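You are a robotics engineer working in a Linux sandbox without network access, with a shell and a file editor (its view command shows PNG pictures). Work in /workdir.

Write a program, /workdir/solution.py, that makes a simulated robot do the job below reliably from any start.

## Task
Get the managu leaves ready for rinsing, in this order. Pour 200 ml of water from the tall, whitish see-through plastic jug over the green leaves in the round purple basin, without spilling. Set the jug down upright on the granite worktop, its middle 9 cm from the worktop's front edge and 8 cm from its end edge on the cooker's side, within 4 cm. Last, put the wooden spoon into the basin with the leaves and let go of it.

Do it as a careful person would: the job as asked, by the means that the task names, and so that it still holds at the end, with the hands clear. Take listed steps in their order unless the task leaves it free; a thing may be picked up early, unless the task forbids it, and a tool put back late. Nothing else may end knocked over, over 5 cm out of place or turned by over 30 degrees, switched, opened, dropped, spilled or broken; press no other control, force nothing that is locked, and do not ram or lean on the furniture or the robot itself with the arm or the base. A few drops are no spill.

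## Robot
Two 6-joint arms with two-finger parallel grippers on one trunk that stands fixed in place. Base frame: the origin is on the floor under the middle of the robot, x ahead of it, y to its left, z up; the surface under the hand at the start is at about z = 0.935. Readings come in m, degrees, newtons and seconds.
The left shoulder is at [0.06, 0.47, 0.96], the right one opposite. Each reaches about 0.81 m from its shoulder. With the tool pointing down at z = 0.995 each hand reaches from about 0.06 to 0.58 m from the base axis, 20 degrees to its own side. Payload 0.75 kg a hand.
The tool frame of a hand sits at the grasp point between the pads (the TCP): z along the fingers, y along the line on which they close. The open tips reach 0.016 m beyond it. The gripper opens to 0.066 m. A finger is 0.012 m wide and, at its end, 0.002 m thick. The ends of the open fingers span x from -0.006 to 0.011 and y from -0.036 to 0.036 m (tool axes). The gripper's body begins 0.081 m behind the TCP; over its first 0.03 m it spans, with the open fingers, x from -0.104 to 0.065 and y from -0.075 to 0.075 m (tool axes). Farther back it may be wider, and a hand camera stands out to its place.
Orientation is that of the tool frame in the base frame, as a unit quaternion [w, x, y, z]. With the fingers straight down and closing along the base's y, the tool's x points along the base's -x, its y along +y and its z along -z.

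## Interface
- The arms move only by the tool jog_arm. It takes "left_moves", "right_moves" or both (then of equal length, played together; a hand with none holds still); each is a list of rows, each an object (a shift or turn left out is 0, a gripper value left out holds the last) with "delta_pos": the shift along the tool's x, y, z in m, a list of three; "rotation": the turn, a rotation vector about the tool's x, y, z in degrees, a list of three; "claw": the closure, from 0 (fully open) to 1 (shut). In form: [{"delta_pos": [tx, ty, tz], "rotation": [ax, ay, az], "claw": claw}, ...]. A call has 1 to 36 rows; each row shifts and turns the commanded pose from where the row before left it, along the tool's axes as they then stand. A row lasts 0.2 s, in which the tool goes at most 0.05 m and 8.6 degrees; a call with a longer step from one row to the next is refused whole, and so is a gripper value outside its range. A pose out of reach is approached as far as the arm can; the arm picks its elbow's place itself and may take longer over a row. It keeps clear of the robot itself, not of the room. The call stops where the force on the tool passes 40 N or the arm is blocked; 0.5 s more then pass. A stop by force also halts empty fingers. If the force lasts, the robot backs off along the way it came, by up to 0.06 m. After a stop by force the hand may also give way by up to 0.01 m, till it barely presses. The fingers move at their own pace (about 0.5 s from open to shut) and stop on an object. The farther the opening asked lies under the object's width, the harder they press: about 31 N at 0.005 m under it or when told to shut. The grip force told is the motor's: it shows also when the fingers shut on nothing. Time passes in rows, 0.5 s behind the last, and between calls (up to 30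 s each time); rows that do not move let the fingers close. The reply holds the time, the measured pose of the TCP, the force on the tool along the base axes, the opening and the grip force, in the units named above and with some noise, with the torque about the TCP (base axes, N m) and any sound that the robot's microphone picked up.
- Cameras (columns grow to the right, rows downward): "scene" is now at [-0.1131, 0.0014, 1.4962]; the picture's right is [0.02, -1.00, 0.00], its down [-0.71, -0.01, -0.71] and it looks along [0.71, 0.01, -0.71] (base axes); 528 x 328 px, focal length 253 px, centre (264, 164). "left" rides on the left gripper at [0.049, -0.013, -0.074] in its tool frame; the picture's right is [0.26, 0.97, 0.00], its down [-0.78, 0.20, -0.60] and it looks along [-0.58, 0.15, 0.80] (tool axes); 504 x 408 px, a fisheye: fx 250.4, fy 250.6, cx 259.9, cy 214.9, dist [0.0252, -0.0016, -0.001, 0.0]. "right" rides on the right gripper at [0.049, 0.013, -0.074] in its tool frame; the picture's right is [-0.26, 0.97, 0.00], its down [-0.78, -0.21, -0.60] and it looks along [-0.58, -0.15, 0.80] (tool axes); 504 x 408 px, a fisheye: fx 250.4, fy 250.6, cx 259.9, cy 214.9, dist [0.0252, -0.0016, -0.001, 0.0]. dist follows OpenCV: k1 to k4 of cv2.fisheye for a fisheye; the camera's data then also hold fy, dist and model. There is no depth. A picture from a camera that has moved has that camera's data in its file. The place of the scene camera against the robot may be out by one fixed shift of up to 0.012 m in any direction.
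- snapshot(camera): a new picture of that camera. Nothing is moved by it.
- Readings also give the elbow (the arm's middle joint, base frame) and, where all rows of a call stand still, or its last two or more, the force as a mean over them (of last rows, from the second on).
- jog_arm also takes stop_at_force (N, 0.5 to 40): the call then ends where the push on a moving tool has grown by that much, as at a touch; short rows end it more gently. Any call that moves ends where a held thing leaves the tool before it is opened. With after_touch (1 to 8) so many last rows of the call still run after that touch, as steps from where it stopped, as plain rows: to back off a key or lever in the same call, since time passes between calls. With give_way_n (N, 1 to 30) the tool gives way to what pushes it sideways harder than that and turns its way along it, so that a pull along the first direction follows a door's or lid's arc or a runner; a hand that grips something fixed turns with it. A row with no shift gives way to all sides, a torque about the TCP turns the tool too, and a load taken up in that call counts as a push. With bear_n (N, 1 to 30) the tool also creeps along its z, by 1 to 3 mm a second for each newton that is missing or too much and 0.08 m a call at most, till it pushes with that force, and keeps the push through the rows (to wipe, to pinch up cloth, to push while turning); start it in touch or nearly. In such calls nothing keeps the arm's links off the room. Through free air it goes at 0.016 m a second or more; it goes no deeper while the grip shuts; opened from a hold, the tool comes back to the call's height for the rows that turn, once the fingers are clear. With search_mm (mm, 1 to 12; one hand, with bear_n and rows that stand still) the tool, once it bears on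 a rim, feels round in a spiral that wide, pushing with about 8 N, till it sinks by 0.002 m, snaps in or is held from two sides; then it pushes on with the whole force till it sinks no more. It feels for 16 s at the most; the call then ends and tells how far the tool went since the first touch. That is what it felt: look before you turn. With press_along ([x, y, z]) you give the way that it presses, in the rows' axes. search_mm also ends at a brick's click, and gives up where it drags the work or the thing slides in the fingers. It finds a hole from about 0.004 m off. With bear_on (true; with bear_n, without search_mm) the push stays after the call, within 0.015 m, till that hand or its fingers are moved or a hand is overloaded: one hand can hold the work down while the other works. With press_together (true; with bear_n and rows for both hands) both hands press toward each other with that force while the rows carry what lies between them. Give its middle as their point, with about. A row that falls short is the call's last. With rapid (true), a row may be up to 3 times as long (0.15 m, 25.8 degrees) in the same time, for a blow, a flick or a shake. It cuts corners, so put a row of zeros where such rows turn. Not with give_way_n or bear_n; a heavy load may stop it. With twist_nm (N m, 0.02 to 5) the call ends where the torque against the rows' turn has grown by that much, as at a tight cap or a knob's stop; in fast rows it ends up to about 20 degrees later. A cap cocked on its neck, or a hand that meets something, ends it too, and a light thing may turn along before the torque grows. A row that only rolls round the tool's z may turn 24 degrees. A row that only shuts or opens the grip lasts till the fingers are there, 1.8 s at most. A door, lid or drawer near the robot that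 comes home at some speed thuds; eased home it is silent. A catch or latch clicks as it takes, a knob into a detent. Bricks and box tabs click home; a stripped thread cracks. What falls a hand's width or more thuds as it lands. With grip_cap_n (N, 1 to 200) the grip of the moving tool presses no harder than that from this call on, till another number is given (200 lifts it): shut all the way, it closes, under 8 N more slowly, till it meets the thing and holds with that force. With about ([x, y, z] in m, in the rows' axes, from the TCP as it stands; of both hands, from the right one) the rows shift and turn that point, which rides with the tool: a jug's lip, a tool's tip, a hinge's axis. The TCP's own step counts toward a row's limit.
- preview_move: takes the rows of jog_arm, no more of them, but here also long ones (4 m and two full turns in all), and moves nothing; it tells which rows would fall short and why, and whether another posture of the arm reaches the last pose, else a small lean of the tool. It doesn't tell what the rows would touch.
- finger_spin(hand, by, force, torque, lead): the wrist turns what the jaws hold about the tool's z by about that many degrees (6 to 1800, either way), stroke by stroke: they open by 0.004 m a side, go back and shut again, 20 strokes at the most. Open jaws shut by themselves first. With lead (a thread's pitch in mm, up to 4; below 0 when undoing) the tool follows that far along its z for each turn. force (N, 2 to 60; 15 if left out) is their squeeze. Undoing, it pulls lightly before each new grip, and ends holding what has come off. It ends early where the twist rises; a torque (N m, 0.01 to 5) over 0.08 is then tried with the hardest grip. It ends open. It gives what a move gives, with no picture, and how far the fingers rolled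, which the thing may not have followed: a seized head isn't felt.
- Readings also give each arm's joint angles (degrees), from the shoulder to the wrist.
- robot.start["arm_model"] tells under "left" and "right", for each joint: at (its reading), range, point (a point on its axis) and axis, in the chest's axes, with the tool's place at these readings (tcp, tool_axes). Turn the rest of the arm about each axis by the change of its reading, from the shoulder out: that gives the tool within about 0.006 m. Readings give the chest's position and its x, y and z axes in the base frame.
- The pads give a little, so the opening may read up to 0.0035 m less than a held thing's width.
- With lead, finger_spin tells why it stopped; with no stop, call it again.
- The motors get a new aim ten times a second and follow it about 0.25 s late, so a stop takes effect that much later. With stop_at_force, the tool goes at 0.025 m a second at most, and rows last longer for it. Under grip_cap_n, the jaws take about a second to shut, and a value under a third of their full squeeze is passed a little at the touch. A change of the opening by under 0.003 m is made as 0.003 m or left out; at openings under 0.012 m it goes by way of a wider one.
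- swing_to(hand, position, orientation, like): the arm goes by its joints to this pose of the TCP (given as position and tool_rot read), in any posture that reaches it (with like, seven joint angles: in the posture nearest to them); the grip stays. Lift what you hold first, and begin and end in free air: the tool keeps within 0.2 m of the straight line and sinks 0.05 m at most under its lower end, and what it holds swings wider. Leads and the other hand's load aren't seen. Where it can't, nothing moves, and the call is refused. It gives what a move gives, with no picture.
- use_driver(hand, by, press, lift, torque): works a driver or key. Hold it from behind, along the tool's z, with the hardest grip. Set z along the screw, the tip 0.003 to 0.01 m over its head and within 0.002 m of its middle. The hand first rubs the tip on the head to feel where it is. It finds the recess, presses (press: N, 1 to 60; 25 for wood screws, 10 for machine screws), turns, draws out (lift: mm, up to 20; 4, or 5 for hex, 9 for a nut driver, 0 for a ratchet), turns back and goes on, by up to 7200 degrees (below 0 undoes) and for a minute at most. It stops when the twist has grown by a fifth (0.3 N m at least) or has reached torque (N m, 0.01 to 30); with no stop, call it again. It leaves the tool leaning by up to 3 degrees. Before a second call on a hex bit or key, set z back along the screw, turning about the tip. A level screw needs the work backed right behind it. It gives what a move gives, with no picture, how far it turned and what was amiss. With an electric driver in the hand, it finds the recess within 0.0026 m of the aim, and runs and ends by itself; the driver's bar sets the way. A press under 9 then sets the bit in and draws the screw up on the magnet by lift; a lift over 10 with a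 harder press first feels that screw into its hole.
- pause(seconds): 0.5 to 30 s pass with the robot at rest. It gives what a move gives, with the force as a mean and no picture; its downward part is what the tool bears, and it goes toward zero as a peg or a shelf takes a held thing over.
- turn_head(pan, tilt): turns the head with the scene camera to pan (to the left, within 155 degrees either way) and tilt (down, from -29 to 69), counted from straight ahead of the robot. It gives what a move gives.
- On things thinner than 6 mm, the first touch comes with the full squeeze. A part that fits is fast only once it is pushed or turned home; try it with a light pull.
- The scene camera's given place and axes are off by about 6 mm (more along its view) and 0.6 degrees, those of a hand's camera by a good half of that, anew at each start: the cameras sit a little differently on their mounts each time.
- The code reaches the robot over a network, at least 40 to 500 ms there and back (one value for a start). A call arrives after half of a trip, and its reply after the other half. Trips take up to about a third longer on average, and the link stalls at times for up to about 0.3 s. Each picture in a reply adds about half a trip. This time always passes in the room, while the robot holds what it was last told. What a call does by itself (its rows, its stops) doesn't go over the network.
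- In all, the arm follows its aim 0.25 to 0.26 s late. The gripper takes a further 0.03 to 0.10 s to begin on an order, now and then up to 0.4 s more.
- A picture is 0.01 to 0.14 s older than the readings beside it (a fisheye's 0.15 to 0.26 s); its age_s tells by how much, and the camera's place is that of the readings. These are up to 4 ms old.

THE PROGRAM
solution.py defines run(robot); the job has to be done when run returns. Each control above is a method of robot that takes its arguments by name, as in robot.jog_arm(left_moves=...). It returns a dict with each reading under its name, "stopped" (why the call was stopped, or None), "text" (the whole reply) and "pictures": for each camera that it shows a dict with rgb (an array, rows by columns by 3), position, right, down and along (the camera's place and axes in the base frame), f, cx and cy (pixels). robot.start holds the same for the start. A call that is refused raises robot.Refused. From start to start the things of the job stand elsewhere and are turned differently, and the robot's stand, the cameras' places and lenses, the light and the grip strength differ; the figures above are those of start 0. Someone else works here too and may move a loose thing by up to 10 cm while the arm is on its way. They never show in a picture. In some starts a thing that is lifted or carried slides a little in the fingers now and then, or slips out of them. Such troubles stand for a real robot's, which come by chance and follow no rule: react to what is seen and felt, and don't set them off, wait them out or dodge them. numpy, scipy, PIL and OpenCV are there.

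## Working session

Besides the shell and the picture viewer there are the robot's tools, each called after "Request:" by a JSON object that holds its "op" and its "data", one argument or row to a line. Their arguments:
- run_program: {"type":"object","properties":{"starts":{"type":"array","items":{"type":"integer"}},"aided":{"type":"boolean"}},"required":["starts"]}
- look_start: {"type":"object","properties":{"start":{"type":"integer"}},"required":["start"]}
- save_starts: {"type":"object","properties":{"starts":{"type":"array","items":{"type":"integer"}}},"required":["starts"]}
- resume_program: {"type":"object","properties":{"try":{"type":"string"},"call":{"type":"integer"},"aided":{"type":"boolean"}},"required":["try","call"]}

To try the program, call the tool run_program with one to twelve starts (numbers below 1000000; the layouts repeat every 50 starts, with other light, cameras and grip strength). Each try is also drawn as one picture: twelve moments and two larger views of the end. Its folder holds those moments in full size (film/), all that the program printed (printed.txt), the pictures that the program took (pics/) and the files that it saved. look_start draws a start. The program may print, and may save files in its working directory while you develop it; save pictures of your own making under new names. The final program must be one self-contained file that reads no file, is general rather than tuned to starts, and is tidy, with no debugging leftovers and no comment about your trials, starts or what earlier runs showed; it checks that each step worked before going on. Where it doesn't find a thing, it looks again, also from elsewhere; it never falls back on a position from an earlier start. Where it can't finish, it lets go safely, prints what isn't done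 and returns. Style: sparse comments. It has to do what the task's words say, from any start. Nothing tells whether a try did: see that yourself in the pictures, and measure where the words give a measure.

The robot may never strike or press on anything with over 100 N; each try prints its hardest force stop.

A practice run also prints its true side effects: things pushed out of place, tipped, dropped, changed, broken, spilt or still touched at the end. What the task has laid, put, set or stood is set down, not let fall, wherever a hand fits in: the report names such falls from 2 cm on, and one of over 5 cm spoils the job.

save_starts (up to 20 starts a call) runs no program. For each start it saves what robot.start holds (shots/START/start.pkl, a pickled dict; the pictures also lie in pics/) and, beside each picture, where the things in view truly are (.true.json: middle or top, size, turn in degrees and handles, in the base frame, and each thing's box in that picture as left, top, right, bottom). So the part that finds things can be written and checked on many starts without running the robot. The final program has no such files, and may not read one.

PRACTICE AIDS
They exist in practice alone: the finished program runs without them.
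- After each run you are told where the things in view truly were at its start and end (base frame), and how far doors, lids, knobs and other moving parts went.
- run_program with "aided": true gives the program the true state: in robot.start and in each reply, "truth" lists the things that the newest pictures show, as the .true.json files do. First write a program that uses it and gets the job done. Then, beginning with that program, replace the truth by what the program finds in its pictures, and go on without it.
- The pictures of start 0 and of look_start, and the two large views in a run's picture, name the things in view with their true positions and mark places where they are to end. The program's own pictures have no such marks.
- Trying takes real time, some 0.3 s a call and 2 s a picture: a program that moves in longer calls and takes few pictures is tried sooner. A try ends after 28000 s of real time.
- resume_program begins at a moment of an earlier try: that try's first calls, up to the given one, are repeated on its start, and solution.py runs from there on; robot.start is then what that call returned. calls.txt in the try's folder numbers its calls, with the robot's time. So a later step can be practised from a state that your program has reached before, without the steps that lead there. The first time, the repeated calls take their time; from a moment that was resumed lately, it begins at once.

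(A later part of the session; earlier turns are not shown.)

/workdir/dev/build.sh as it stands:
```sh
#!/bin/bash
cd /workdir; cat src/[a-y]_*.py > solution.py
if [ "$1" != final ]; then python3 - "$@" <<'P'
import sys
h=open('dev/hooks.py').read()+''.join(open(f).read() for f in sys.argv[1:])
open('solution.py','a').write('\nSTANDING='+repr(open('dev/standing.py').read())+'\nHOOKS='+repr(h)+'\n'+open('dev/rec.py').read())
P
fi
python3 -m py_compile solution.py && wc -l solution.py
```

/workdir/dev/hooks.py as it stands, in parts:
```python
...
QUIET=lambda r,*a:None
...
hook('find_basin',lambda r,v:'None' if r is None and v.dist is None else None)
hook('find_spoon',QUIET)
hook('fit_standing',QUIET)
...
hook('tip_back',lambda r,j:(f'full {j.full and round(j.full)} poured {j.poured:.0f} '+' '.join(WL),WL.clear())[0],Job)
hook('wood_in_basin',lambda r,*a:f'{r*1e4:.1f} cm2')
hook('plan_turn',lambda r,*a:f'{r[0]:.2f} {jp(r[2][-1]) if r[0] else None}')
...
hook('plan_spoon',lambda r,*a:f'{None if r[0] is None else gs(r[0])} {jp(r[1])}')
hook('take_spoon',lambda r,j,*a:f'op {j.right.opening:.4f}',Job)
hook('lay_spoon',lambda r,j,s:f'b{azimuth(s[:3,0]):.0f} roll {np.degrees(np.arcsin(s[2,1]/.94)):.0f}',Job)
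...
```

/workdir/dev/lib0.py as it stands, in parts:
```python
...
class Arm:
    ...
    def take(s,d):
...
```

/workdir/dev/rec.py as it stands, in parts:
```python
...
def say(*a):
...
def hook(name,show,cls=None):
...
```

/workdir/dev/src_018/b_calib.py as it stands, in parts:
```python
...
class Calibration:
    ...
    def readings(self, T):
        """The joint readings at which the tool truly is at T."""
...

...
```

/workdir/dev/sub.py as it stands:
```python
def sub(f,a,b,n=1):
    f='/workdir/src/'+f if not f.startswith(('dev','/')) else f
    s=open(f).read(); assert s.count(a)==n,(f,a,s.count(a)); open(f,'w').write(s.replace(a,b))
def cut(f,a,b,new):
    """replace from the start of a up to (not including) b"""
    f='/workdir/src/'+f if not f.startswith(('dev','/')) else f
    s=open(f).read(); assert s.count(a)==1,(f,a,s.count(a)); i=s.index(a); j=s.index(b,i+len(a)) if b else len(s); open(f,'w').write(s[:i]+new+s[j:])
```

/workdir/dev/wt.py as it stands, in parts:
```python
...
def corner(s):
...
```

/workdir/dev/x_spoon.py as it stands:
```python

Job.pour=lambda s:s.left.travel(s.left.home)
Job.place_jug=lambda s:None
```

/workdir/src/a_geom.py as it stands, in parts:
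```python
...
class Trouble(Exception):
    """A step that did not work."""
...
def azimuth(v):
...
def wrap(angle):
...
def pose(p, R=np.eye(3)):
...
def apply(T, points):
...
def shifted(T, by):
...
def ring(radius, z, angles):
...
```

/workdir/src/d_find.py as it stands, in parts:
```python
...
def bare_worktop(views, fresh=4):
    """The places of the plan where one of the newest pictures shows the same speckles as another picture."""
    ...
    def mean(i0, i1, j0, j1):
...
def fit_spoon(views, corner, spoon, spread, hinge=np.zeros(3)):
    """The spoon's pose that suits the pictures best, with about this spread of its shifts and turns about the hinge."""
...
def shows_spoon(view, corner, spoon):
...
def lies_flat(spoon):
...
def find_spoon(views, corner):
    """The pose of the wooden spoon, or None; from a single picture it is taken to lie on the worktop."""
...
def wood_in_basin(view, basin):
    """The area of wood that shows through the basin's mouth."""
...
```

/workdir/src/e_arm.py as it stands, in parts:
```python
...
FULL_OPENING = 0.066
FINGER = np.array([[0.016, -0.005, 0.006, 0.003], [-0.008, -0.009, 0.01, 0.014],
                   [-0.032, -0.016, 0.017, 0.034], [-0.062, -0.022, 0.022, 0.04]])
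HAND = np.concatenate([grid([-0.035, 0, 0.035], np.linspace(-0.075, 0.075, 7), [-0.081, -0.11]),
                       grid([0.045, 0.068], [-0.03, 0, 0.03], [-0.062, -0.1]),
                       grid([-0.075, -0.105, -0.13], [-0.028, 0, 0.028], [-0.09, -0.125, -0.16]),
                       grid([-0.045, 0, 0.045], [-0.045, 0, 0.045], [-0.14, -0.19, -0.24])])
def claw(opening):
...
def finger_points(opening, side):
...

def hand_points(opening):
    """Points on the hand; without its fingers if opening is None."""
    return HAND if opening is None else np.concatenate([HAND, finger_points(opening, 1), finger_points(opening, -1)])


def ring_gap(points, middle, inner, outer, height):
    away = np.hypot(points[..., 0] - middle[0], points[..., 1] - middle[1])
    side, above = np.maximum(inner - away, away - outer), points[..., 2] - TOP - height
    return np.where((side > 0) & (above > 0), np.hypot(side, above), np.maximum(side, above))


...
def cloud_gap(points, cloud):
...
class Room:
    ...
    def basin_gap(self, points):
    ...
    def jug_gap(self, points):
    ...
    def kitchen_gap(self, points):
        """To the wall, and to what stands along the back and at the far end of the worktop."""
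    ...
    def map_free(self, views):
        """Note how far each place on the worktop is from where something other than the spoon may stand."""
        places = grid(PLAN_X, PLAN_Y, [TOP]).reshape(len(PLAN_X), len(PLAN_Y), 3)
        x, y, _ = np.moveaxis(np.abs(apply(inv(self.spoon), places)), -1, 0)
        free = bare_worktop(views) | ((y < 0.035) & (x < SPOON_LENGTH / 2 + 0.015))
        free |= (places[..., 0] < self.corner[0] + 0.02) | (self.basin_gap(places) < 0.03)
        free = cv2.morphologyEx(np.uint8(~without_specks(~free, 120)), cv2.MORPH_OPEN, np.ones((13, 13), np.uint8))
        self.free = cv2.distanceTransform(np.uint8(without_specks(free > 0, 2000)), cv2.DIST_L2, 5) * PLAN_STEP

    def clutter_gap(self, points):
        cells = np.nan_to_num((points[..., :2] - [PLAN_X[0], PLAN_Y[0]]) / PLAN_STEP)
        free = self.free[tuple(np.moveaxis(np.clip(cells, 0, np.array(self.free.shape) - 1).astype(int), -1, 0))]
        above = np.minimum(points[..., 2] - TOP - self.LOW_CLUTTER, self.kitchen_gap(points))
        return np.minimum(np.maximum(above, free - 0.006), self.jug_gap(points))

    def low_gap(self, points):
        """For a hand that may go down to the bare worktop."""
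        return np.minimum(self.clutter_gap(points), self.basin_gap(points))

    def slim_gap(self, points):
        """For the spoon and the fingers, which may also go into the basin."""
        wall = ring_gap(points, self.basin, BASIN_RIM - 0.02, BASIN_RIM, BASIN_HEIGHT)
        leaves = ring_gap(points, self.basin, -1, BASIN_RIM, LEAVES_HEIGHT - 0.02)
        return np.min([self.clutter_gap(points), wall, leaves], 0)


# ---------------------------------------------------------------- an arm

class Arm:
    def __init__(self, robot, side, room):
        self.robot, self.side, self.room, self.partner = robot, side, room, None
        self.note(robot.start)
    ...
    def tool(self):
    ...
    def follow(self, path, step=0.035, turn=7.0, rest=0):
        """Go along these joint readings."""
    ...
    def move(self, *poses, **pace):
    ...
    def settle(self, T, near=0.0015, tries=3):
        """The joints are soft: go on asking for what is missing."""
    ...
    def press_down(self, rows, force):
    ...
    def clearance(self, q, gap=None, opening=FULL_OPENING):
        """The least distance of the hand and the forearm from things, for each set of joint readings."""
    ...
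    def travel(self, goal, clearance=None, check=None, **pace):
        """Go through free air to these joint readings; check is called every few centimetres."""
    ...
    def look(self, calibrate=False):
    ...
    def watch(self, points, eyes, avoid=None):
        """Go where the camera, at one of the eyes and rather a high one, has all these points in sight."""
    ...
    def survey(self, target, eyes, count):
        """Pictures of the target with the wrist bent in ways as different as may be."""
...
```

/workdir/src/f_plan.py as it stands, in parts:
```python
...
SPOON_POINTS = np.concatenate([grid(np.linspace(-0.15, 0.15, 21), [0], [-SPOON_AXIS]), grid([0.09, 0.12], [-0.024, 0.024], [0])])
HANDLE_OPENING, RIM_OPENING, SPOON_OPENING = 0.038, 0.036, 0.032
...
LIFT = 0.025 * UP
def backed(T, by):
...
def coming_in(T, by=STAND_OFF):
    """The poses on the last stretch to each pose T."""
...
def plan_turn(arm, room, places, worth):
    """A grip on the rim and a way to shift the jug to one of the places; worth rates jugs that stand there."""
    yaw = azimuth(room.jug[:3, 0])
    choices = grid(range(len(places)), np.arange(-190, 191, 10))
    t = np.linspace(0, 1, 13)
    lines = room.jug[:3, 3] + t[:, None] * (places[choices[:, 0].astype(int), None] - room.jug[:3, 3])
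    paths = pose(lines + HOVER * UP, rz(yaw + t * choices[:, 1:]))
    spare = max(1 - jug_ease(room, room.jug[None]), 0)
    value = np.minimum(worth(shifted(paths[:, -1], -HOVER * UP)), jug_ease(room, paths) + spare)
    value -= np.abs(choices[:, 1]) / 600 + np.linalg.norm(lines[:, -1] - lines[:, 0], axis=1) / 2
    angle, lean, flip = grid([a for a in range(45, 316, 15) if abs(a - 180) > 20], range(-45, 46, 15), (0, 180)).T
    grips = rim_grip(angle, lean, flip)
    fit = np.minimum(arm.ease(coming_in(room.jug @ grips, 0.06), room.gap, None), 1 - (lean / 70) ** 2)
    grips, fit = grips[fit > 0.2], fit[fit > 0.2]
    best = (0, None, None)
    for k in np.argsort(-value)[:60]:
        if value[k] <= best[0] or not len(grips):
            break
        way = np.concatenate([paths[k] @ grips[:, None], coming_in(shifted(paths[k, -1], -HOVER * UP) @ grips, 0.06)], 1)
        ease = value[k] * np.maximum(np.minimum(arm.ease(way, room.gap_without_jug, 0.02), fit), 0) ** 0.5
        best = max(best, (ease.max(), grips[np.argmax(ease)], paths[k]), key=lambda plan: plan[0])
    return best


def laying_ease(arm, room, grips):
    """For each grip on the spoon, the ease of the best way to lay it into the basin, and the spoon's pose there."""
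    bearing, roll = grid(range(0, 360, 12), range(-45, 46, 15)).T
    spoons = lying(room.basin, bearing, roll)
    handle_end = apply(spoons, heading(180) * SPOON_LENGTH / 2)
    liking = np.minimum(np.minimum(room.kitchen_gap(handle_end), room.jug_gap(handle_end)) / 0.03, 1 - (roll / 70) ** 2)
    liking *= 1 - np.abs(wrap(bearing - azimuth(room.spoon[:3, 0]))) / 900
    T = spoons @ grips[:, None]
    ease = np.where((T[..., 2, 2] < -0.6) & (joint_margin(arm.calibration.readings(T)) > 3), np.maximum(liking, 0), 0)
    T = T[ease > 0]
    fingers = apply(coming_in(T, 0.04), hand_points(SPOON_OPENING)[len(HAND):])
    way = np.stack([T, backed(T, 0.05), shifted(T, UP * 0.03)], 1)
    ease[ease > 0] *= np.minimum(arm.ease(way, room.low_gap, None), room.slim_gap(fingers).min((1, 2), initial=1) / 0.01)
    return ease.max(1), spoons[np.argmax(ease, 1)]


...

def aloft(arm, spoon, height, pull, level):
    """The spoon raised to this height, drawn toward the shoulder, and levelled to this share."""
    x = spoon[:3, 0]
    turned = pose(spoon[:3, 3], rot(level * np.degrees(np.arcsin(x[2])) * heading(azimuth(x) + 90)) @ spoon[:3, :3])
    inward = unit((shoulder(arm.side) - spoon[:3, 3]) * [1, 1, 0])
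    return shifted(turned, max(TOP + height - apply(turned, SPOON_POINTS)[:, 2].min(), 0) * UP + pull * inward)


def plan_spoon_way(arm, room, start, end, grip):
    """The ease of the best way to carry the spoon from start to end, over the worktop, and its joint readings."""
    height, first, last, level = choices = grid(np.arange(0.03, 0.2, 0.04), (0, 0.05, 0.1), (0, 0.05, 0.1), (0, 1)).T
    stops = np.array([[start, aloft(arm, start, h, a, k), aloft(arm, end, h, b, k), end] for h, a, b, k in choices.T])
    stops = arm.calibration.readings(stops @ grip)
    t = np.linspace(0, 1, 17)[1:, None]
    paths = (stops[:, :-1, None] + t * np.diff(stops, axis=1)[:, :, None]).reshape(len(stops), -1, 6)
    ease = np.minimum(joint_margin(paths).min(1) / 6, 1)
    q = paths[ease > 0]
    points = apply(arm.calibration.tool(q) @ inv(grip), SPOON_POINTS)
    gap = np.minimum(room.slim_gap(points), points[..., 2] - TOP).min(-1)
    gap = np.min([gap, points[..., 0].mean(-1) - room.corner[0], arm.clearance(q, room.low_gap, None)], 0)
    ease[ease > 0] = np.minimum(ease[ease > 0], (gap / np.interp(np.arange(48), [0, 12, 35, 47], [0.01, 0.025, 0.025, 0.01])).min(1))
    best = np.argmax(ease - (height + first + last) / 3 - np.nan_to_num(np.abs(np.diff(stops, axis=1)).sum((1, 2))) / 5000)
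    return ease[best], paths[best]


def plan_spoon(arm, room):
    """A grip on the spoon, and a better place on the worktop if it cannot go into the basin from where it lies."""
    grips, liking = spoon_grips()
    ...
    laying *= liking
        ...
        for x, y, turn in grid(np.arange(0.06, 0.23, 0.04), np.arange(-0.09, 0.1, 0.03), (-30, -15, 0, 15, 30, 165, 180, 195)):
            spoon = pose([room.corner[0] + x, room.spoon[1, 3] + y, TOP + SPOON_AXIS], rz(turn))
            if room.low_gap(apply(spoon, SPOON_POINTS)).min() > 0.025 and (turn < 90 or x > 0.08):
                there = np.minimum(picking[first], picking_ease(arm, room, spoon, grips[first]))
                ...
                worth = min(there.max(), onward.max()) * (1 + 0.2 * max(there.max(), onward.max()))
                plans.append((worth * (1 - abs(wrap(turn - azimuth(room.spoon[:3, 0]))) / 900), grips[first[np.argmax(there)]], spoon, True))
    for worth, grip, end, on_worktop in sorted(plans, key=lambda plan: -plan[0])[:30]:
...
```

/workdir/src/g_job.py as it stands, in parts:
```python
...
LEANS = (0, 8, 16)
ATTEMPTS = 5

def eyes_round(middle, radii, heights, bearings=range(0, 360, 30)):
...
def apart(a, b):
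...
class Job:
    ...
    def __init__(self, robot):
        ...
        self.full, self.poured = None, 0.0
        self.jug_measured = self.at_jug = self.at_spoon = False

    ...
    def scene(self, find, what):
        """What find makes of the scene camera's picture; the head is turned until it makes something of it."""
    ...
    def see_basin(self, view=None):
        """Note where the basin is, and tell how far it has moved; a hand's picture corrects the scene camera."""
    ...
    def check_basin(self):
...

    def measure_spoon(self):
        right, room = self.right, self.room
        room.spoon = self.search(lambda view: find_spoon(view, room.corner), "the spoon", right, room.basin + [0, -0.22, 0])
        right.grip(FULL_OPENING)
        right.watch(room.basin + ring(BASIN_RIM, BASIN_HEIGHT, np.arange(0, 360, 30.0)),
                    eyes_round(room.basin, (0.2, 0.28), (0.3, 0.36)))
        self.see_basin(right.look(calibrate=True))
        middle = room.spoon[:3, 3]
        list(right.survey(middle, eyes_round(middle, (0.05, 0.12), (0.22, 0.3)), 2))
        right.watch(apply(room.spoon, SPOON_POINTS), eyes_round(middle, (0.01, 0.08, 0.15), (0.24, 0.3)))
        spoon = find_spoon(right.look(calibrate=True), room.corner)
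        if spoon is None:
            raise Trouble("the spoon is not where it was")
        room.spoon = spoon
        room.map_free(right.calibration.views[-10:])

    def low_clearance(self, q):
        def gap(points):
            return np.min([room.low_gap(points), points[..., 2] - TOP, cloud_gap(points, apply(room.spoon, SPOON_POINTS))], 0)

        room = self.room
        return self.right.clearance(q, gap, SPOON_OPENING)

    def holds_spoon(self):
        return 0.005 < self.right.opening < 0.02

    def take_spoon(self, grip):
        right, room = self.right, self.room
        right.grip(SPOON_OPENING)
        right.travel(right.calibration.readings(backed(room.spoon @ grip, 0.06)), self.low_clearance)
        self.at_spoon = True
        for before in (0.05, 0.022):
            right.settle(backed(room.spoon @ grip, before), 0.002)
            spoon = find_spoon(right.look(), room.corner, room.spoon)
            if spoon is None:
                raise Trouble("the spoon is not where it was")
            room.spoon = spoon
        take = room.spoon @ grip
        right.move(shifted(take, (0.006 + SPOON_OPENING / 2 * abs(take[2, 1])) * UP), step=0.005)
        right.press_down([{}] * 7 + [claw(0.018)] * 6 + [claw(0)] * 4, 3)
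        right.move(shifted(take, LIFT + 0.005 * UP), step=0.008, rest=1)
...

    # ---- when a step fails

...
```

```bash
cd /workdir; cat > dev/e7.py <<'E'
exec(open('/workdir/dev/sub.py').read())
cut('e_arm.py','def hand_points(','def ring_gap','''def hand_points(opening):
    """Points on the fingers, then on the rest of the hand."""
    return np.concatenate([finger_points(opening, 1), finger_points(opening, -1), HAND])


''')
sub('e_arm.py','''        x, y, _ = np.moveaxis(np.abs(apply(inv(self.spoon), places)), -1, 0)
        free = bare_worktop(views) | ((y < 0.035) & (x < SPOON_LENGTH / 2 + 0.015))''','''        free = bare_worktop(views) | np.all(np.abs(apply(inv(self.spoon), places)) < [SPOON_LENGTH / 2 + 0.015, 0.035, 0.02], -1)''')
cut('e_arm.py','    def clutter_gap(self','\n\n# ---------------------------------------------------------------- an arm','''    def low_gap(self, points):
        """For the spoon and the fingers, which may go down to the bare worktop and into the basin."""
        cells = np.nan_to_num((points[..., :2] - [PLAN_X[0], PLAN_Y[0]]) / PLAN_STEP)
        free = self.free[tuple(np.moveaxis(np.clip(cells, 0, np.array(self.free.shape) - 1).astype(int), -1, 0))]
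        above = np.minimum(points[..., 2] - TOP - self.LOW_CLUTTER, self.kitchen_gap(points))
        wall = ring_gap(points, self.basin, BASIN_RIM - 0.02, BASIN_RIM, BASIN_HEIGHT)
        leaves = ring_gap(points, self.basin, -1, BASIN_RIM, LEAVES_HEIGHT - 0.02)
        return np.min([np.maximum(above, free - 0.006), wall, leaves, self.jug_gap(points)], 0)

    def low_hand_gap(self, points):
        """For the points of an arm, of which only the fingers may go into the basin."""
        gap, fingers = self.low_gap(points), 8 * len(FINGER)
        gap[..., :fingers] *= 2
        gap[..., fingers:] = np.minimum(gap, self.basin_gap(points))[..., fingers:]
        return gap
''')
cut('f_plan.py','''    T = spoons @ grips[:, None]
    ease = np.where''','def aloft','''    ease = reaching_ease(arm, room, spoons @ grips[:, None]) * np.maximum(liking, 0)
    return ease.max(1), spoons[np.argmax(ease, 1)]


def picking_ease(arm, room, spoon, grips):
    """The fingertips are to be over the worktop."""
    T = spoon @ grips
    return np.minimum(reaching_ease(arm, room, T), (backed(T, -0.016)[..., 0, 3] - room.corner[0] - 0.015) / 0.015)


''')
sub('f_plan.py','def laying_ease(','''def reaching_ease(arm, room, T):
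    """The ease of coming down to these poses along the fingers, and of rising from them."""
    way = np.concatenate([coming_in(T, 0.055), shifted(T, LIFT)[..., None, :, :]], -3)
    ease = np.full(T.shape[:-2], -1.0)
    steep = T[..., 2, 2] < -0.6
    ease[steep] = arm.ease(way[steep], room.low_hand_gap, SPOON_OPENING)
    return ease


def laying_ease(''')
sub('f_plan.py','room.slim_gap(points), points[..., 2] - TOP)','room.low_gap(points), points[..., 2] - TOP)')
sub('f_plan.py','arm.clearance(q, room.low_gap, None)','arm.clearance(q, room.low_hand_gap, 0.012)')
sub('f_plan.py','''    fit = np.minimum(arm.ease(coming_in(room.jug @ grips, 0.06), room.gap, None), 1 - (lean / 70) ** 2)''','''    fit = arm.ease(coming_in(room.jug @ grips, 0.06), lambda points: room.gap(points[..., 8 * len(FINGER):, :]))
    fit = np.minimum(fit, 1 - (lean / 70) ** 2)''')
sub('f_plan.py','if room.low_gap(apply(spoon, SPOON_POINTS)).min() > 0.025 and','points = apply(spoon, SPOON_POINTS)\n            if min(room.low_gap(points).min(), room.basin_gap(points).min()) > 0.025 and')
sub('f_plan.py','room.spoon[1, 3] + y, TOP','min(room.spoon[1, 3], room.basin[1] - 0.2) + y, TOP')
cut('g_job.py','    def measure_spoon(self):','    # ---- when a step fails','''    def measure_spoon(self):
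        right, room = self.right, self.room
        try:
            rough = pose(room.basin) if self.spoon_in_basin() else self.scene(lambda view: find_spoon([view], room.corner), "the spoon")
        except Trouble:
            rough = pose(room.basin - [0, 0.2, 0])
        right.grip(FULL_OPENING)
        right.watch(room.basin + ring(BASIN_RIM, BASIN_HEIGHT, np.arange(0, 360, 30.0)),
                    eyes_round(room.basin, (0.2, 0.28), (0.3, 0.36)))
        self.see_basin(right.look(calibrate=True))
        eyes = eyes_round(rough[:3, 3], (0.01, 0.08, 0.15, 0.22), (0.24, 0.3))
        list(right.survey(rough[:3, 3], eyes, 2))
        right.watch(apply(rough, SPOON_POINTS), eyes)
        right.look(calibrate=True)
        spoon = find_spoon(right.calibration.views[-4:], room.corner)
        if spoon is None:
            raise Trouble("the spoon is not in sight")
        room.spoon = spoon
        room.map_free(right.calibration.views[-10:])

    def low_clearance(self, q):
        def gap(points):
            return np.min([room.low_hand_gap(points), points[..., 2] - TOP, cloud_gap(points, apply(room.spoon, SPOON_POINTS))], 0)

        room = self.room
        return self.right.clearance(q, gap, SPOON_OPENING)

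    def holds_spoon(self):
        return 0.005 < self.right.opening < 0.02

    def take_spoon(self, grip):
        right, room = self.right, self.room
        right.grip(SPOON_OPENING)
        right.travel(right.calibration.readings(backed(room.spoon @ grip, 0.055)), self.low_clearance)
        self.at_spoon = True
        for before in (0.05, 0.022):
            right.settle(backed(room.spoon @ grip, before), 0.002)
            view = right.look()
            spoon = fit_spoon([view], room.corner, room.spoon, [0.015, 0.004, 0, 0, 0, 1.5], grip[:3, 3])
            if not shows_spoon(view, room.corner, spoon) or apart(spoon[:3, 3], room.spoon[:3, 3]) > 0.02:
                raise Trouble("the spoon is not where it was")
            room.spoon = spoon
        take, self.spoon_laid = room.spoon @ grip, False
        if lies_flat(room.spoon):
            right.move(shifted(take, (0.006 + SPOON_OPENING / 2 * abs(take[2, 1])) * UP), step=0.005)
            right.press_down([{}] * 7 + [claw(0.018)] * 6 + [claw(0)] * 4, 3)
        else:
            right.settle(backed(take, -np.clip(backed(take, -0.016)[2, 3] - TOP, 0, 0.008)), 0.002)
            right.grip(0)
        self.spoon_grip = inv(room.spoon) @ right.tool if not lies_flat(room.spoon) else grip
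        right.settle(shifted(take, LIFT), 0.008)
        if not self.holds_spoon():
            raise Trouble("the fingers missed the spoon")

    def lay_spoon(self, spoon):
        right, room = self.right, self.room
        ease, path = plan_spoon_way(right, room, right.tool @ inv(self.spoon_grip), shifted(spoon, LIFT), self.spoon_grip)
        if ease < 0:
            raise Trouble("there is no free way for the spoon")
        right.follow(path, step=0.018, turn=5)
        right.settle(shifted(spoon, 0.02 * UP) @ self.spoon_grip, 0.003)
        self.check_basin()
        right.move(shifted(spoon, (-0.001 if lies_flat(spoon) else 0.005) * UP) @ self.spoon_grip, step=0.005, rest=3)
        if not self.holds_spoon():
            raise Trouble("the spoon slipped out of the fingers")
        room.spoon, self.spoon_laid = spoon, True
        self.leave_spoon()

    def leave_spoon(self):
        right = self.right
        right.grip(0.026)
        self.spoon_grip = None
        right.settle(backed(right.tool, 0.05), 0.015)
        self.at_spoon = False
        right.travel(right.home, self.low_clearance)

    def spoon_in_basin(self):
        self.see_basin()
        return self.scene(lambda view: wood_in_basin(view, self.room.basin), "the basin") > 8e-4

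    def put_spoon_in(self):
        """A spoon that has fallen into the basin is taken again and laid down properly."""
        right, room = self.right, self.room
        for _ in range(4):
            better = None
            if self.spoon_grip is None:
                right.travel(right.home)
                if self.spoon_laid and self.spoon_in_basin():
                    return
                self.measure_spoon()
                grip, better = plan_spoon(right, room)
                if grip is None:
                    raise Trouble("the spoon is out of reach")
                self.take_spoon(grip)
            self.see_basin()
            ease, spoons = laying_ease(right, room, self.spoon_grip[None])
            self.lay_spoon(better if better is not None else spoons[0] if ease[0] > 0.03 else room.spoon)
        raise Trouble("the spoon does not stay in the basin")

''')
sub('g_job.py','self.jug_measured = self.at_jug = self.at_spoon = False','self.jug_measured = self.at_jug = self.at_spoon = self.spoon_laid = False')
sub('g_job.py','ATTEMPTS = 5','ATTEMPTS = 8')
s=open('dev/hooks.py').read()
s=s.replace("hook('find_spoon',QUIET)","""def _fs(r,views,c):
    t=REC.truth.get('wooden spoon')
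    if len(views)==1: return None
    if r is None or t is None: return 'None' if r is None else None
    d=rz(-t['yaw'])@(r[:3,3]-t['centre'])
    if np.abs(d).max()>.006 or not lies_flat(r): return '%s off %s tilt %d'%(jp(r),(d*1e3).round(),t['tilt'])
hook('find_spoon',_fs)""").replace("lambda r,*a:f'{r*1e4:.1f} cm2'","lambda r,*a:f'{r*1e4:.1f} cm2' if r else None").replace("lambda r,j,*a:f'op {j.right.opening:.4f}'","QUIET")
open('dev/hooks.py','w').write(s)
E
python3 dev/e7.py; (python3 dev/spf.py 0 0 $(seq -s, 0 19) > /tmp/a.txt 2>&1 &  python3 dev/spf.py 0 0 $(seq -s, 20 39) > /tmp/b.txt 2>&1; wait); cat /tmp/a.txt /tmp/b.txt | sed 's/pick //g; s/SHIFT/S/; s/way/w/g'
```

```text
0 y180  (a0.03 l0 r0 f0) 0.95 S y180 (-0.06 0.03) w 1.00 dq8 | (a-0.01 l20 r0 f0) 1.00 lay 0.74 b119 roll-30 w 0.40 dq68 9s
1 y180  (a-0.05 l0 r0 f0) 0.42 lay 0.92 b144 roll-15 w 0.73 dq55 9s
2 y180  (a-0.11 l0 r0 f0) 0.44 lay 0.68 b119 roll-15 w 1.00 dq73 7s
3 y-11  (a0.03 l-10 r14 f0) 1.00 S y0 (-0.08 -0.03) w 1.00 dq18 | (a-0.01 l20 r0 f1) 1.00 lay 1.00 b0 roll0 w 1.00 dq73 17s
4 y-12  (a0.03 l10 r0 f0) 0.93 lay 0.91 b-48 roll15 w 0.56 dq63 6s
5 y-173  (a0.03 l0 r0 f1) 1.00 S y-29 (-0.08 -0.03) w 1.00 dq145 | (a-0.01 l50 r0 f1) 1.00 lay 0.93 b36 roll0 w 1.00 dq95 7s
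6 y-5  (a-0.01 l50 r0 f1) 1.00 lay 0.95 b36 roll0 w 1.00 dq57 2s
7 y180  (a-0.11 l-20 r0 f1) 0.29 lay 0.61 b156 roll-15 w 0.43 dq46 7s
8 y179  (a0.01 l0 r14 f1) 1.00 S y-29 (-0.06 0.03) w 1.00 dq158 | (a-0.03 l50 r0 f0) 1.00 lay 0.91 b48 roll0 w 0.85 dq112 5s
9 y180  (a0.03 l10 r0 f0) 0.88 lay 0.92 b144 roll-15 w 0.79 dq59 6s
10 y180  (a0.03 l10 r0 f0) 0.88 lay 0.92 b144 roll-15 w 0.91 dq58 6s
11 y176  (a-0.01 l20 r0 f1) 1.00 lay 0.74 b119 roll-30 w 0.66 dq63 4s
12 y167  (a0.01 l0 r0 f0) 1.00 S y29 (-0.01 0.00) w 1.00 dq136 | (a-0.11 l40 r0 f0) 1.00 lay 0.98 b48 roll0 w 1.00 dq86 6s
13 y-1  (a-0.01 l10 r0 f1) 0.65 lay 0.71 b-24 roll15 w 1.00 dq59 5s
14 y-177  (a0.01 l10 r0 f1) 1.00 lay 0.96 b-144 roll0 w 0.64 dq65 9s
15 y5  (a-0.11 l30 r0 f0) 0.96 lay 0.95 b48 roll0 w 1.00 dq72 2s
16 y180  (a-0.05 l0 r-14 f0) 0.71 lay 0.63 b132 roll-15 w 1.00 dq70 6s
17 y-3  (a-0.01 l10 r0 f1) 0.91 lay 0.95 b0 roll15 w 1.00 dq41 7s
18 y174  (a-0.01 l20 r0 f1) 1.00 lay 0.74 b119 roll-30 w 1.00 dq63 3s
19 y-24  (a-0.01 l20 r0 f1) 0.72 lay 0.76 b-12 roll30 w 1.00 dq57 3s
20 y-175  (a0.01 l-10 r0 f1) 1.00 S y-29 (-0.10 0.00) w 0.48 dq146 | (a-0.01 l50 r0 f1) 1.00 lay 0.94 b24 roll0 w 1.00 dq76 6s
21 y-4  (a-0.01 l30 r0 f1) 1.00 lay 0.97 b24 roll0 w 1.00 dq49 6s
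22 y175  (a0.03 l0 r0 f0) 1.00 S y29 (-0.03 0.03) w 1.00 dq147 | (a-0.11 l40 r0 f0) 0.94 lay 0.98 b48 roll0 w 1.00 dq88 6s
23 y-14  (a-0.11 l30 r0 f0) 1.00 lay 0.97 b12 roll0 w 1.00 dq57 4s
24 y1  (a0.01 l20 r0 f0) 1.00 lay 0.95 b0 roll15 w 1.00 dq66 5s
25 y-8  (a-0.03 l20 r0 f1) 0.86 lay 0.85 b12 roll15 w 1.00 dq39 5s
26 y-175  (a0.03 l0 r0 f0) 1.00 S y165 (-0.18 0.03) w 1.00 dq38 | (a-0.01 l20 r0 f1) 1.00 lay 0.75 b119 roll-30 w 1.00 dq52 11s
27 y-8  (a-0.01 l20 r0 f1) 1.00 lay 0.99 b0 roll0 w 1.00 dq71 8s
28 y-170  (a0.01 l20 r0 f1) 0.64 lay 0.54 b144 roll-30 w 0.45 dq55 4s
29 y-170  (a-0.01 l-20 r0 f1) 0.78 S y-29 (-0.13 0.00) w 0.74 dq143 | (a-0.01 l50 r0 f1) 1.00 lay 0.94 b24 roll0 w 1.00 dq74 7s
30 y-176  (a0.03 l-50 r0 f0) 0.31 S y180 (-0.10 -0.03) w 1.00 dq38 | (a-0.05 l0 r0 f0) 0.48 lay 0.52 b132 roll-30 w 1.00 dq63 12s
31 y180  (a0.03 l10 r0 f0) 0.88 lay 0.85 b156 roll-15 w 0.46 dq44 6s
32 y3  (a-0.11 l40 r0 f1) 1.00 lay 0.99 b12 roll0 w 1.00 dq77 3s
33 y173  (a0.03 l20 r-13 f1) 1.00 lay 0.95 b132 roll0 w 0.83 dq68 6s
34 y-174  (a0.03 l-20 r0 f0) 1.00 S y180 (-0.03 -0.06) w 1.00 dq11 | (a0.01 l30 r0 f1) 1.00 lay 0.88 b108 roll-15 w 0.32 dq87 12s
35 y155  (a0.01 l10 r0 f0) 1.00 S y29 (-0.01 0.00) w 1.00 dq129 | (a-0.11 l40 r0 f0) 1.00 lay 0.98 b48 roll0 w 1.00 dq86 6s
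36 y156  (a0.01 l0 r0 f1) 1.00 S y14 (-0.08 -0.03) w 1.00 dq216 | (a-0.01 l50 r0 f1) 1.00 lay 0.98 b36 roll0 w 1.00 dq90 8s
37 y-1  (a-0.01 l30 r0 f0) 1.00 lay 0.94 b12 roll15 w 1.00 dq72 4s
38 y179  (a0.03 l-50 r0 f1) 0.90 S y165 (-0.05 0.03) w 1.00 dq23 | (a-0.01 l20 r0 f0) 0.82 lay 0.76 b132 roll-30 w 0.56 dq40 9s
39 y180  (a0.03 l0 r0 f1) 0.95 S y-29 (-0.10 0.03) w 1.00 dq146 | (a-0.03 l50 r0 f1) 1.00 lay 0.94 b24 roll0 w 1.00 dq79 6s
```

```bash
cd /workdir; cat > dev/e7.py <<'E'
exec(open('/workdir/dev/sub.py').read())
sub('f_plan.py','''                plans.append((worth * (1 - abs(wrap(turn - azimuth(room.spoon[:3, 0]))) / 900), grips[first[np.argmax(there)]], spoon, True))''','''                worth *= 1 - abs(wrap(turn - azimuth(room.spoon[:3, 0]))) / 900 - 1.5 * max(0.14 - x, 0) - 0.1 * abs(y)
                plans.append((worth, grips[first[np.argmax(there)]], spoon, True))''')
sub('f_plan.py','points[..., 0].mean(-1) - room.corner[0],','points[..., 0].mean(-1) - room.corner[0] - 0.025,')
open('dev/x_drop.py','w').write('''
_lay=Job.lay_spoon; DROPS=[]
def _lay2(s,spoon):
    if DROPS or lies_flat(spoon): return _lay(s,spoon)
    DROPS.append(1); f=np.random.default_rng(int(1e4*s.room.basin[0])).integers(24,34)
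    ease,path=plan_spoon_way(s.right,s.room,s.right.tool@inv(s.spoon_grip),shifted(spoon,LIFT),s.spoon_grip)
    s.right.follow(path[:f],step=.018,turn=5); s.right.grip(.02); say('test drop at',f); raise Trouble('test')
Job.lay_spoon=_lay2
''')
E
python3 dev/e7.py; dev/build.sh dev/x_spoon.py dev/x_drop.py
```

```text
1848 solution.py
```

Request:
{"op": "run_program", "data": {
  "starts": [9,21,6,11,15],
  "aided": true
}}

```text
start 9: the program ran to its end; ended at 153 s after 71 calls; force stops 0; side effects: wooden spoon was dropped, not set down; wooden spoon was let fall 10 cm into its place; picture: runs/021_start9/film.png
truly, at the start (base frame, m): plastic jug middle [0.482, 0.253, 1.041], turned -124.0 degrees; purple basin middle [0.423, -0.049, 0.993], turned -99.0 degrees; wooden spoon middle [0.45, -0.3, 0.943], turned 180.0 degrees; enamel mug middle [0.4, -0.45, 0.975], turned -140.0 degrees; sponge middle [0.36, -0.57, 0.951]; enamel mug middle [0.53, -0.43, 0.975], turned -60.0 degrees; cereal bowl middle [0.41, -0.71, 0.969], turned -180.0 degrees; kettle switch middle [0.583, -0.697, 0.973], turned to 0.0 degrees (shut 0.0, open 14.0); kettle lid middle [0.681, -0.645, 1.15], turned to -0.0 degrees (shut 0.0, open 82.0); small burner cap middle [0.451, 0.738, 0.83], turned 180.0 degrees; front right ring knob middle [0.317, 0.69, 0.767], turned to 0.0 degrees (shut 0.0, open 160.0); kettle middle [0.68, -0.673, 1.049], turned -90.0 degrees
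truly, at the end (base frame, m): plastic jug middle [0.482, 0.253, 1.041], turned -124.0 degrees; purple basin middle [0.423, -0.049, 0.993], turned -99.0 degrees; wooden spoon middle [0.44, -0.098, 1.025], turned 158.0 degrees; enamel mug middle [0.4, -0.45, 0.975], turned -140.0 degrees; sponge middle [0.36, -0.57, 0.951]; enamel mug middle [0.53, -0.43, 0.975], turned -60.0 degrees; cereal bowl middle [0.41, -0.71, 0.969], turned -180.0 degrees; kettle switch middle [0.583, -0.697, 0.973], turned to 0.0 degrees (shut 0.0, open 14.0); kettle lid middle [0.681, -0.645, 1.15], turned to -0.0 degrees (shut 0.0, open 82.0); small burner cap middle [0.451, 0.738, 0.83], turned 180.0 degrees; front right ring knob middle [0.317, 0.69, 0.767], turned to 0.0 degrees (shut 0.0, open 160.0)
truly, parts that move: kettle switch turns from 0 (shut) to 14 (open) degrees: 0 at the start, 0 to 0 on the way, 0 at the end; kettle lid turns from 0 (shut) to 82 (open) degrees: -0 at the start, -0 to -0 on the way, -0 at the end; front right ring knob turns from 0 (shut) to 160 (open) degrees: 0 at the start, 0 to 0 on the way, 0 at the end; top counter drawer slides from 0 (shut) to 400 (open) mm: 0 at the start, 0 to 0 on the way, 0 at the end
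[24 46] find_jug (0.4758 0.2385 0.9380 y-123.4 t0.2) need0 true(0.473 0.239 0.935 y-124 t0) water None
[28 58] look_round corner [0.3   0.336] L [-4. -1. -3.] R [-0. -1.  2. -1.]
[43 89] plan_spoon (a0.03 l10 r0 f0) None
[60 136] test drop at 30
Setback: test.
[68 152] lay_spoon b144 roll -15
[71 153] wood_in_basin 37.0 cm2
Done: about 0 ml poured, the jug at its place, the spoon in the basin.
[71 153] end cpu 25.745

start 21: the program ran to its end; ended at 240 s after 139 calls; force stops 0; side effects: wooden spoon was dropped, not set down; wooden spoon was let fall 17 cm into its place; picture: runs/021_start21/film.png
truly, at the start (base frame, m): plastic jug middle [0.556, 0.266, 1.041], turned -169.0 degrees; purple basin middle [0.402, -0.022, 0.993], turned -170.0 degrees; granite worktop top [0.61, -0.23, 0.935], turned -180.0 degrees; wooden spoon middle [0.51, -0.293, 0.943], turned -4.0 degrees; enamel mug middle [0.4, -0.45, 0.975], turned -140.0 degrees; sponge middle [0.36, -0.57, 0.951]; enamel mug middle [0.53, -0.43, 0.975], turned -60.0 degrees; cereal bowl middle [0.41, -0.71, 0.969], turned -180.0 degrees; kettle switch middle [0.583, -0.697, 0.973], turned to 0.0 degrees (shut 0.0, open 14.0); kettle lid middle [0.681, -0.645, 1.15], turned to -0.0 degrees (shut 0.0, open 82.0); small burner cap middle [0.451, 0.738, 0.83], turned 180.0 degrees
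truly, at the end (base frame, m): plastic jug middle [0.556, 0.266, 1.041], turned -169.0 degrees; purple basin middle [0.402, -0.022, 0.993], turned -170.0 degrees; granite worktop top [0.61, -0.23, 0.935], turned -180.0 degrees; wooden spoon middle [0.414, -0.203, 0.943], turned 7.0 degrees; enamel mug middle [0.4, -0.45, 0.975], turned -140.0 degrees; enamel mug middle [0.53, -0.43, 0.975], turned -60.0 degrees; small plastic cup middle [0.646, -0.16, 0.986], turned 180.0 degrees
truly, parts that move: kettle switch turns from 0 (shut) to 14 (open) degrees: 0 at the start, 0 to 0 on the way, 0 at the end; kettle lid turns from 0 (shut) to 82 (open) degrees: -0 at the start, -0 to -0 on the way, -0 at the end; top counter drawer slides from 0 (shut) to 400 (open) mm: 0 at the start, 0 to 0 on the way, 0 at the end
[24 51] find_jug (0.5368 0.2622 0.9382 y-169.6 t0.1) need0 true(0.540 0.263 0.935 y-169 t0) water 299
[27 57] look_round corner [0.29 0.34] L [ 3.  2. -4.] R [-1.  2.  0. -3.]
[42 89] plan_spoon (a-0.01 l30 r0 f0) None
[58 129] test drop at 24
Setback: test.
[67 148] lay_spoon b12 roll 0
Setback: the right hand finds no place to look from.
Setback: the right hand finds no place to look from.
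Setback: the right hand finds no place to look from.
Setback: the right hand finds no place to look from.
Setback: the right hand finds no place to look from.
Setback: the right hand finds no place to look from.
Setback: the right hand finds no place to look from.
Not done: put the spoon into the basin. About 0 ml were poured.
[139 237] end cpu 41.708

start 6: the program ran to its end; ended at 380 s after 155 calls; force stops 0; side effects: wooden spoon was dropped, not set down; wooden spoon was let fall 14 cm into its place; picture: runs/021_start6/film.png
truly, at the start (base frame, m): plastic jug middle [0.55, 0.307, 1.041], turned -89.0 degrees; purple basin middle [0.474, 0.047, 0.993], turned -180.0 degrees; granite worktop top [0.61, -0.18, 0.935], turned -180.0 degrees; wooden spoon middle [0.571, -0.22, 0.943], turned -5.0 degrees; sponge middle [0.36, -0.52, 0.951]; enamel mug middle [0.4, -0.4, 0.975], turned -140.0 degrees; cereal bowl middle [0.41, -0.66, 0.969], turned -180.0 degrees; enamel mug middle [0.53, -0.38, 0.975], turned -60.0 degrees; kettle switch middle [0.583, -0.647, 0.973], turned to 0.0 degrees (shut 0.0, open 14.0); kettle lid middle [0.681, -0.595, 1.15], turned to -0.0 degrees (shut 0.0, open 82.0); kettle middle [0.68, -0.623, 1.049], turned -90.0 degrees
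truly, at the end (base frame, m): plastic jug middle [0.55, 0.307, 1.041], turned -89.0 degrees; purple basin middle [0.474, 0.047, 0.993], turned 180.0 degrees; granite worktop top [0.61, -0.18, 0.935], turned -180.0 degrees; wooden spoon middle [0.419, 0.055, 1.027], turned -29.0 degrees; small plastic cup middle [0.646, -0.11, 0.986], turned 180.0 degrees; cutlery caddy middle [0.71, -0.118, 1.007], turned -180.0 degrees; enamel mug middle [0.4, -0.4, 0.975], turned -140.0 degrees; enamel mug middle [0.53, -0.38, 0.975], turned -60.0 degrees; oven mitt middle [0.725, 0.057, 0.954]
truly, parts that move: kettle switch turns from 0 (shut) to 14 (open) degrees: 0 at the start, 0 to 0 on the way, 0 at the end; kettle lid turns from 0 (shut) to 82 (open) degrees: -0 at the start, -0 to -0 on the way, -0 at the end; top counter drawer slides from 0 (shut) to 400 (open) mm: 0 at the start, 0 to 0 on the way, 0 at the end
[24 50] find_jug (0.5465 0.2878 0.9364 y-89.7 t0.1) need0 true(0.550 0.290 0.935 y-89 t0) water 320
[27 56] look_round corner [0.288 0.392] L [ 4. -1. -1.] R [ 0. -0. -1.  1.]
[42 85] find_spoon (0.5713 -0.2262 0.9410 y-4.4 t0.0) off [ 1. -6. -2.] tilt 0
[42 85] plan_spoon (a-0.01 l30 r0 f1) None
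[59 129] NOTE heard thud
[59 129] test drop at 32
Setback: test.
[66 142] wood_in_basin 37.2 cm2
[76 161] find_spoon (0.4127 0.0486 1.0273 y-29.1 t20.7) off [-1. -9. -1.] tilt 28
[76 161] plan_spoon None None
Setback: the spoon is out of reach.
[79 170] wood_in_basin 36.7 cm2
[89 189] find_spoon (0.4093 0.0381 1.0376 y-25.4 t24.2) off [  1. -20.  10.] tilt 27
[89 189] plan_spoon None None
Setback: the spoon is out of reach.
[92 199] wood_in_basin 36.6 cm2
[103 224] find_spoon (0.4132 0.0490 1.0249 y-29.3 t20.5) off [-1. -8. -2.] tilt 27
[103 224] plan_spoon None None
Setback: the spoon is out of reach.
[106 236] wood_in_basin 36.6 cm2
[116 265] find_spoon (0.4111 0.0422 1.0330 y-26.2 t23.7) off [  1. -15.   6.] tilt 27
[116 265] plan_spoon None None
Setback: the spoon is out of reach.
[119 280] wood_in_basin 37.0 cm2
[129 304] find_spoon (0.4137 0.0462 1.0276 y-28.5 t21.8) off [  1. -11.   1.] tilt 26
[129 304] plan_spoon None None
Setback: the spoon is out of reach.
[132 316] wood_in_basin 37.0 cm2
[142 340] find_spoon (0.4232 0.0789 0.9914 y-44.7 t4.3) off [ -7.  23. -36.] tilt 26
[142 340] plan_spoon None None
Setback: the spoon is out of reach.
[145 351] wood_in_basin 36.3 cm2
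[155 379] find_spoon (0.4114 0.0376 1.0357 y-26.0 t24.5) off [  2. -19.   9.] tilt 26
[155 379] plan_spoon None None
Setback: the spoon is out of reach.
Not done: put the spoon into the basin. About 0 ml were poured.
[155 379] end cpu 112.891

start 11: the program ran to its end; ended at 457 s after 208 calls; force stops 0; side effects: wooden spoon was dropped, not set down; wooden spoon was let fall 19 cm into its place; picture: runs/021_start11/film.png
truly, at the start (base frame, m): plastic jug middle [0.476, 0.254, 1.041], turned -72.0 degrees; purple basin middle [0.474, -0.003, 0.993], turned -180.0 degrees; granite worktop top [0.61, -0.23, 0.935], turned -180.0 degrees; wooden spoon middle [0.407, -0.244, 0.943], turned 176.0 degrees; enamel mug middle [0.4, -0.45, 0.975], turned -140.0 degrees; sponge middle [0.36, -0.57, 0.951]; enamel mug middle [0.53, -0.43, 0.975], turned -60.0 degrees; cereal bowl middle [0.41, -0.71, 0.969], turned -180.0 degrees; kettle switch middle [0.583, -0.697, 0.973], turned to 0.0 degrees (shut 0.0, open 14.0); kettle lid middle [0.681, -0.645, 1.15], turned to -0.0 degrees (shut 0.0, open 82.0); small burner cap middle [0.451, 0.738, 0.83], turned 180.0 degrees; kettle middle [0.68, -0.673, 1.049], turned -90.0 degrees; front right ring knob middle [0.317, 0.69, 0.767], turned to 0.0 degrees (shut 0.0, open 160.0)
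truly, at the end (base frame, m): plastic jug middle [0.476, 0.254, 1.041], turned -72.0 degrees; purple basin middle [0.474, -0.003, 0.993], turned 180.0 degrees; granite worktop top [0.61, -0.23, 0.935], turned -180.0 degrees; wooden spoon middle [0.427, -0.169, 0.943], turned 143.0 degrees; small plastic cup middle [0.646, -0.16, 0.986], turned 180.0 degrees; enamel mug middle [0.4, -0.45, 0.975], turned -140.0 degrees; enamel mug middle [0.53, -0.43, 0.975], turned -60.0 degrees; cutlery caddy middle [0.71, -0.168, 1.007], turned -180.0 degrees; oven mitt middle [0.725, 0.007, 0.954]; front right ring knob middle [0.317, 0.69, 0.767], turned to 0.0 degrees (shut 0.0, open 160.0); small burner cap middle [0.451, 0.738, 0.83], turned 180.0 degrees
truly, parts that move: kettle switch turns from 0 (shut) to 14 (open) degrees: 0 at the start, 0 to 0 on the way, 0 at the end; kettle lid turns from 0 (shut) to 82 (open) degrees: -0 at the start, -0 to -0 on the way, -0 at the end; front right ring knob turns from 0 (shut) to 160 (open) degrees: 0 at the start, 0 to 0 on the way, 0 at the end; top counter drawer slides from 0 (shut) to 400 (open) mm: 0 at the start, 0 to 0 on the way, 0 at the end
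[24 45] find_jug (0.4903 0.2379 0.9332 y-70.9 t0.4) need0 true(0.481 0.238 0.935 y-72 t0) water 345
[27 51] look_round corner [0.302 0.336] L [-3. -1. -1.] R [-0. -2. -1.  5.]
[42 81] find_spoon (0.4134 -0.2437 0.9410 y175.6 t0.0) off [-6. -1. -2.] tilt 0
[42 81] plan_spoon (a-0.01 l20 r0 f0) None
Setback: the spoon is not where it was.
[66 130] plan_spoon (a0.03 l-50 r-9 f1) (0.4420 -0.2375 0.9410 y165.0 t0.0)
[89 174] lay_spoon b165 roll 0
[105 195] plan_spoon (a-0.01 l20 r-13 f1) None
[121 230] NOTE heard thud
[121 230] test drop at 24
Setback: test.
[138 259] plan_spoon None None
Setback: the spoon is out of reach.
[152 301] plan_spoon None None
Setback: the spoon is out of reach.
[166 340] plan_spoon None None
Setback: the spoon is out of reach.
[180 378] plan_spoon None None
Setback: the spoon is out of reach.
[194 420] plan_spoon None None
Setback: the spoon is out of reach.
[208 457] plan_spoon None None
Setback: the spoon is out of reach.
Not done: put the spoon into the basin. About 0 ml were poured.
[208 457] end cpu 174.066

start 15: the program ran to its end; ended at 346 s after 136 calls; force stops 0; side effects: none; picture: runs/021_start15/film.png
truly, at the start (base frame, m): plastic jug middle [0.447, 0.306, 1.041], turned 0.0 degrees; purple basin middle [0.455, 0.052, 0.993], turned -177.0 degrees; granite worktop top [0.61, -0.18, 0.935], turned -180.0 degrees; wooden spoon middle [0.488, -0.245, 0.943], turned 5.0 degrees; sponge middle [0.36, -0.52, 0.951]; enamel mug middle [0.4, -0.4, 0.975], turned -140.0 degrees; cereal bowl middle [0.41, -0.66, 0.969], turned -180.0 degrees; enamel mug middle [0.53, -0.38, 0.975], turned -60.0 degrees; kettle switch middle [0.583, -0.647, 0.973], turned to 0.0 degrees (shut 0.0, open 14.0); kettle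 lid middle [0.681, -0.595, 1.15], turned to -0.0 degrees (shut 0.0, open 82.0); kettle middle [0.68, -0.623, 1.049], turned -90.0 degrees
truly, at the end (base frame, m): plastic jug middle [0.447, 0.306, 1.041], turned 0.0 degrees; purple basin middle [0.455, 0.052, 0.993], turned -177.0 degrees; granite worktop top [0.61, -0.18, 0.935], turned -180.0 degrees; wooden spoon middle [0.412, 0.035, 1.026], turned 24.0 degrees; sponge middle [0.36, -0.52, 0.951]; enamel mug middle [0.4, -0.4, 0.975], turned -140.0 degrees; cereal bowl middle [0.41, -0.66, 0.969], turned -180.0 degrees; enamel mug middle [0.53, -0.38, 0.975], turned -60.0 degrees; kettle switch middle [0.583, -0.647, 0.973], turned to 0.0 degrees (shut 0.0, open 14.0); kettle lid middle [0.681, -0.595, 1.15], turned to -0.0 degrees (shut 0.0, open 82.0); kettle middle [0.68, -0.623, 1.049], turned -90.0 degrees
truly, parts that move: kettle switch turns from 0 (shut) to 14 (open) degrees: 0 at the start, 0 to 0 on the way, 0 at the end; kettle lid turns from 0 (shut) to 82 (open) degrees: -0 at the start, -0 to -0 on the way, -0 at the end; top counter drawer slides from 0 (shut) to 400 (open) mm: 0 at the start, 0 to 0 on the way, 0 at the end
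[24 54] find_jug (0.4588 0.3085 0.9405 y-0.5 t0.2) need0 true(0.464 0.306 0.935 y0 t0) water 315
[28 61] find_jug (0.4585 0.3076 0.9412 y-0.6 t0.4) need0 true(0.464 0.306 0.935 y0 t0) water 315
[33 72] look_round corner [0.288 0.396] L [4. 4. 2.] R [ 1. -0. -1.  0.]
[48 108] plan_spoon (a-0.03 l40 r0 f0) None
[62 146] NOTE heard thud
[62 146] test drop at 27
Setback: test.
[80 182] plan_spoon None None
Setback: the spoon is out of reach.
[98 234] plan_spoon None None
Setback: the spoon is out of reach.
[112 284] plan_spoon (a-0.01 l50 r0 f1) None
[133 344] lay_spoon b24 roll 0
[136 345] wood_in_basin 33.3 cm2
Done: about 0 ml poured, the jug at its place, the spoon in the basin.
[136 345] end cpu 80.459
```

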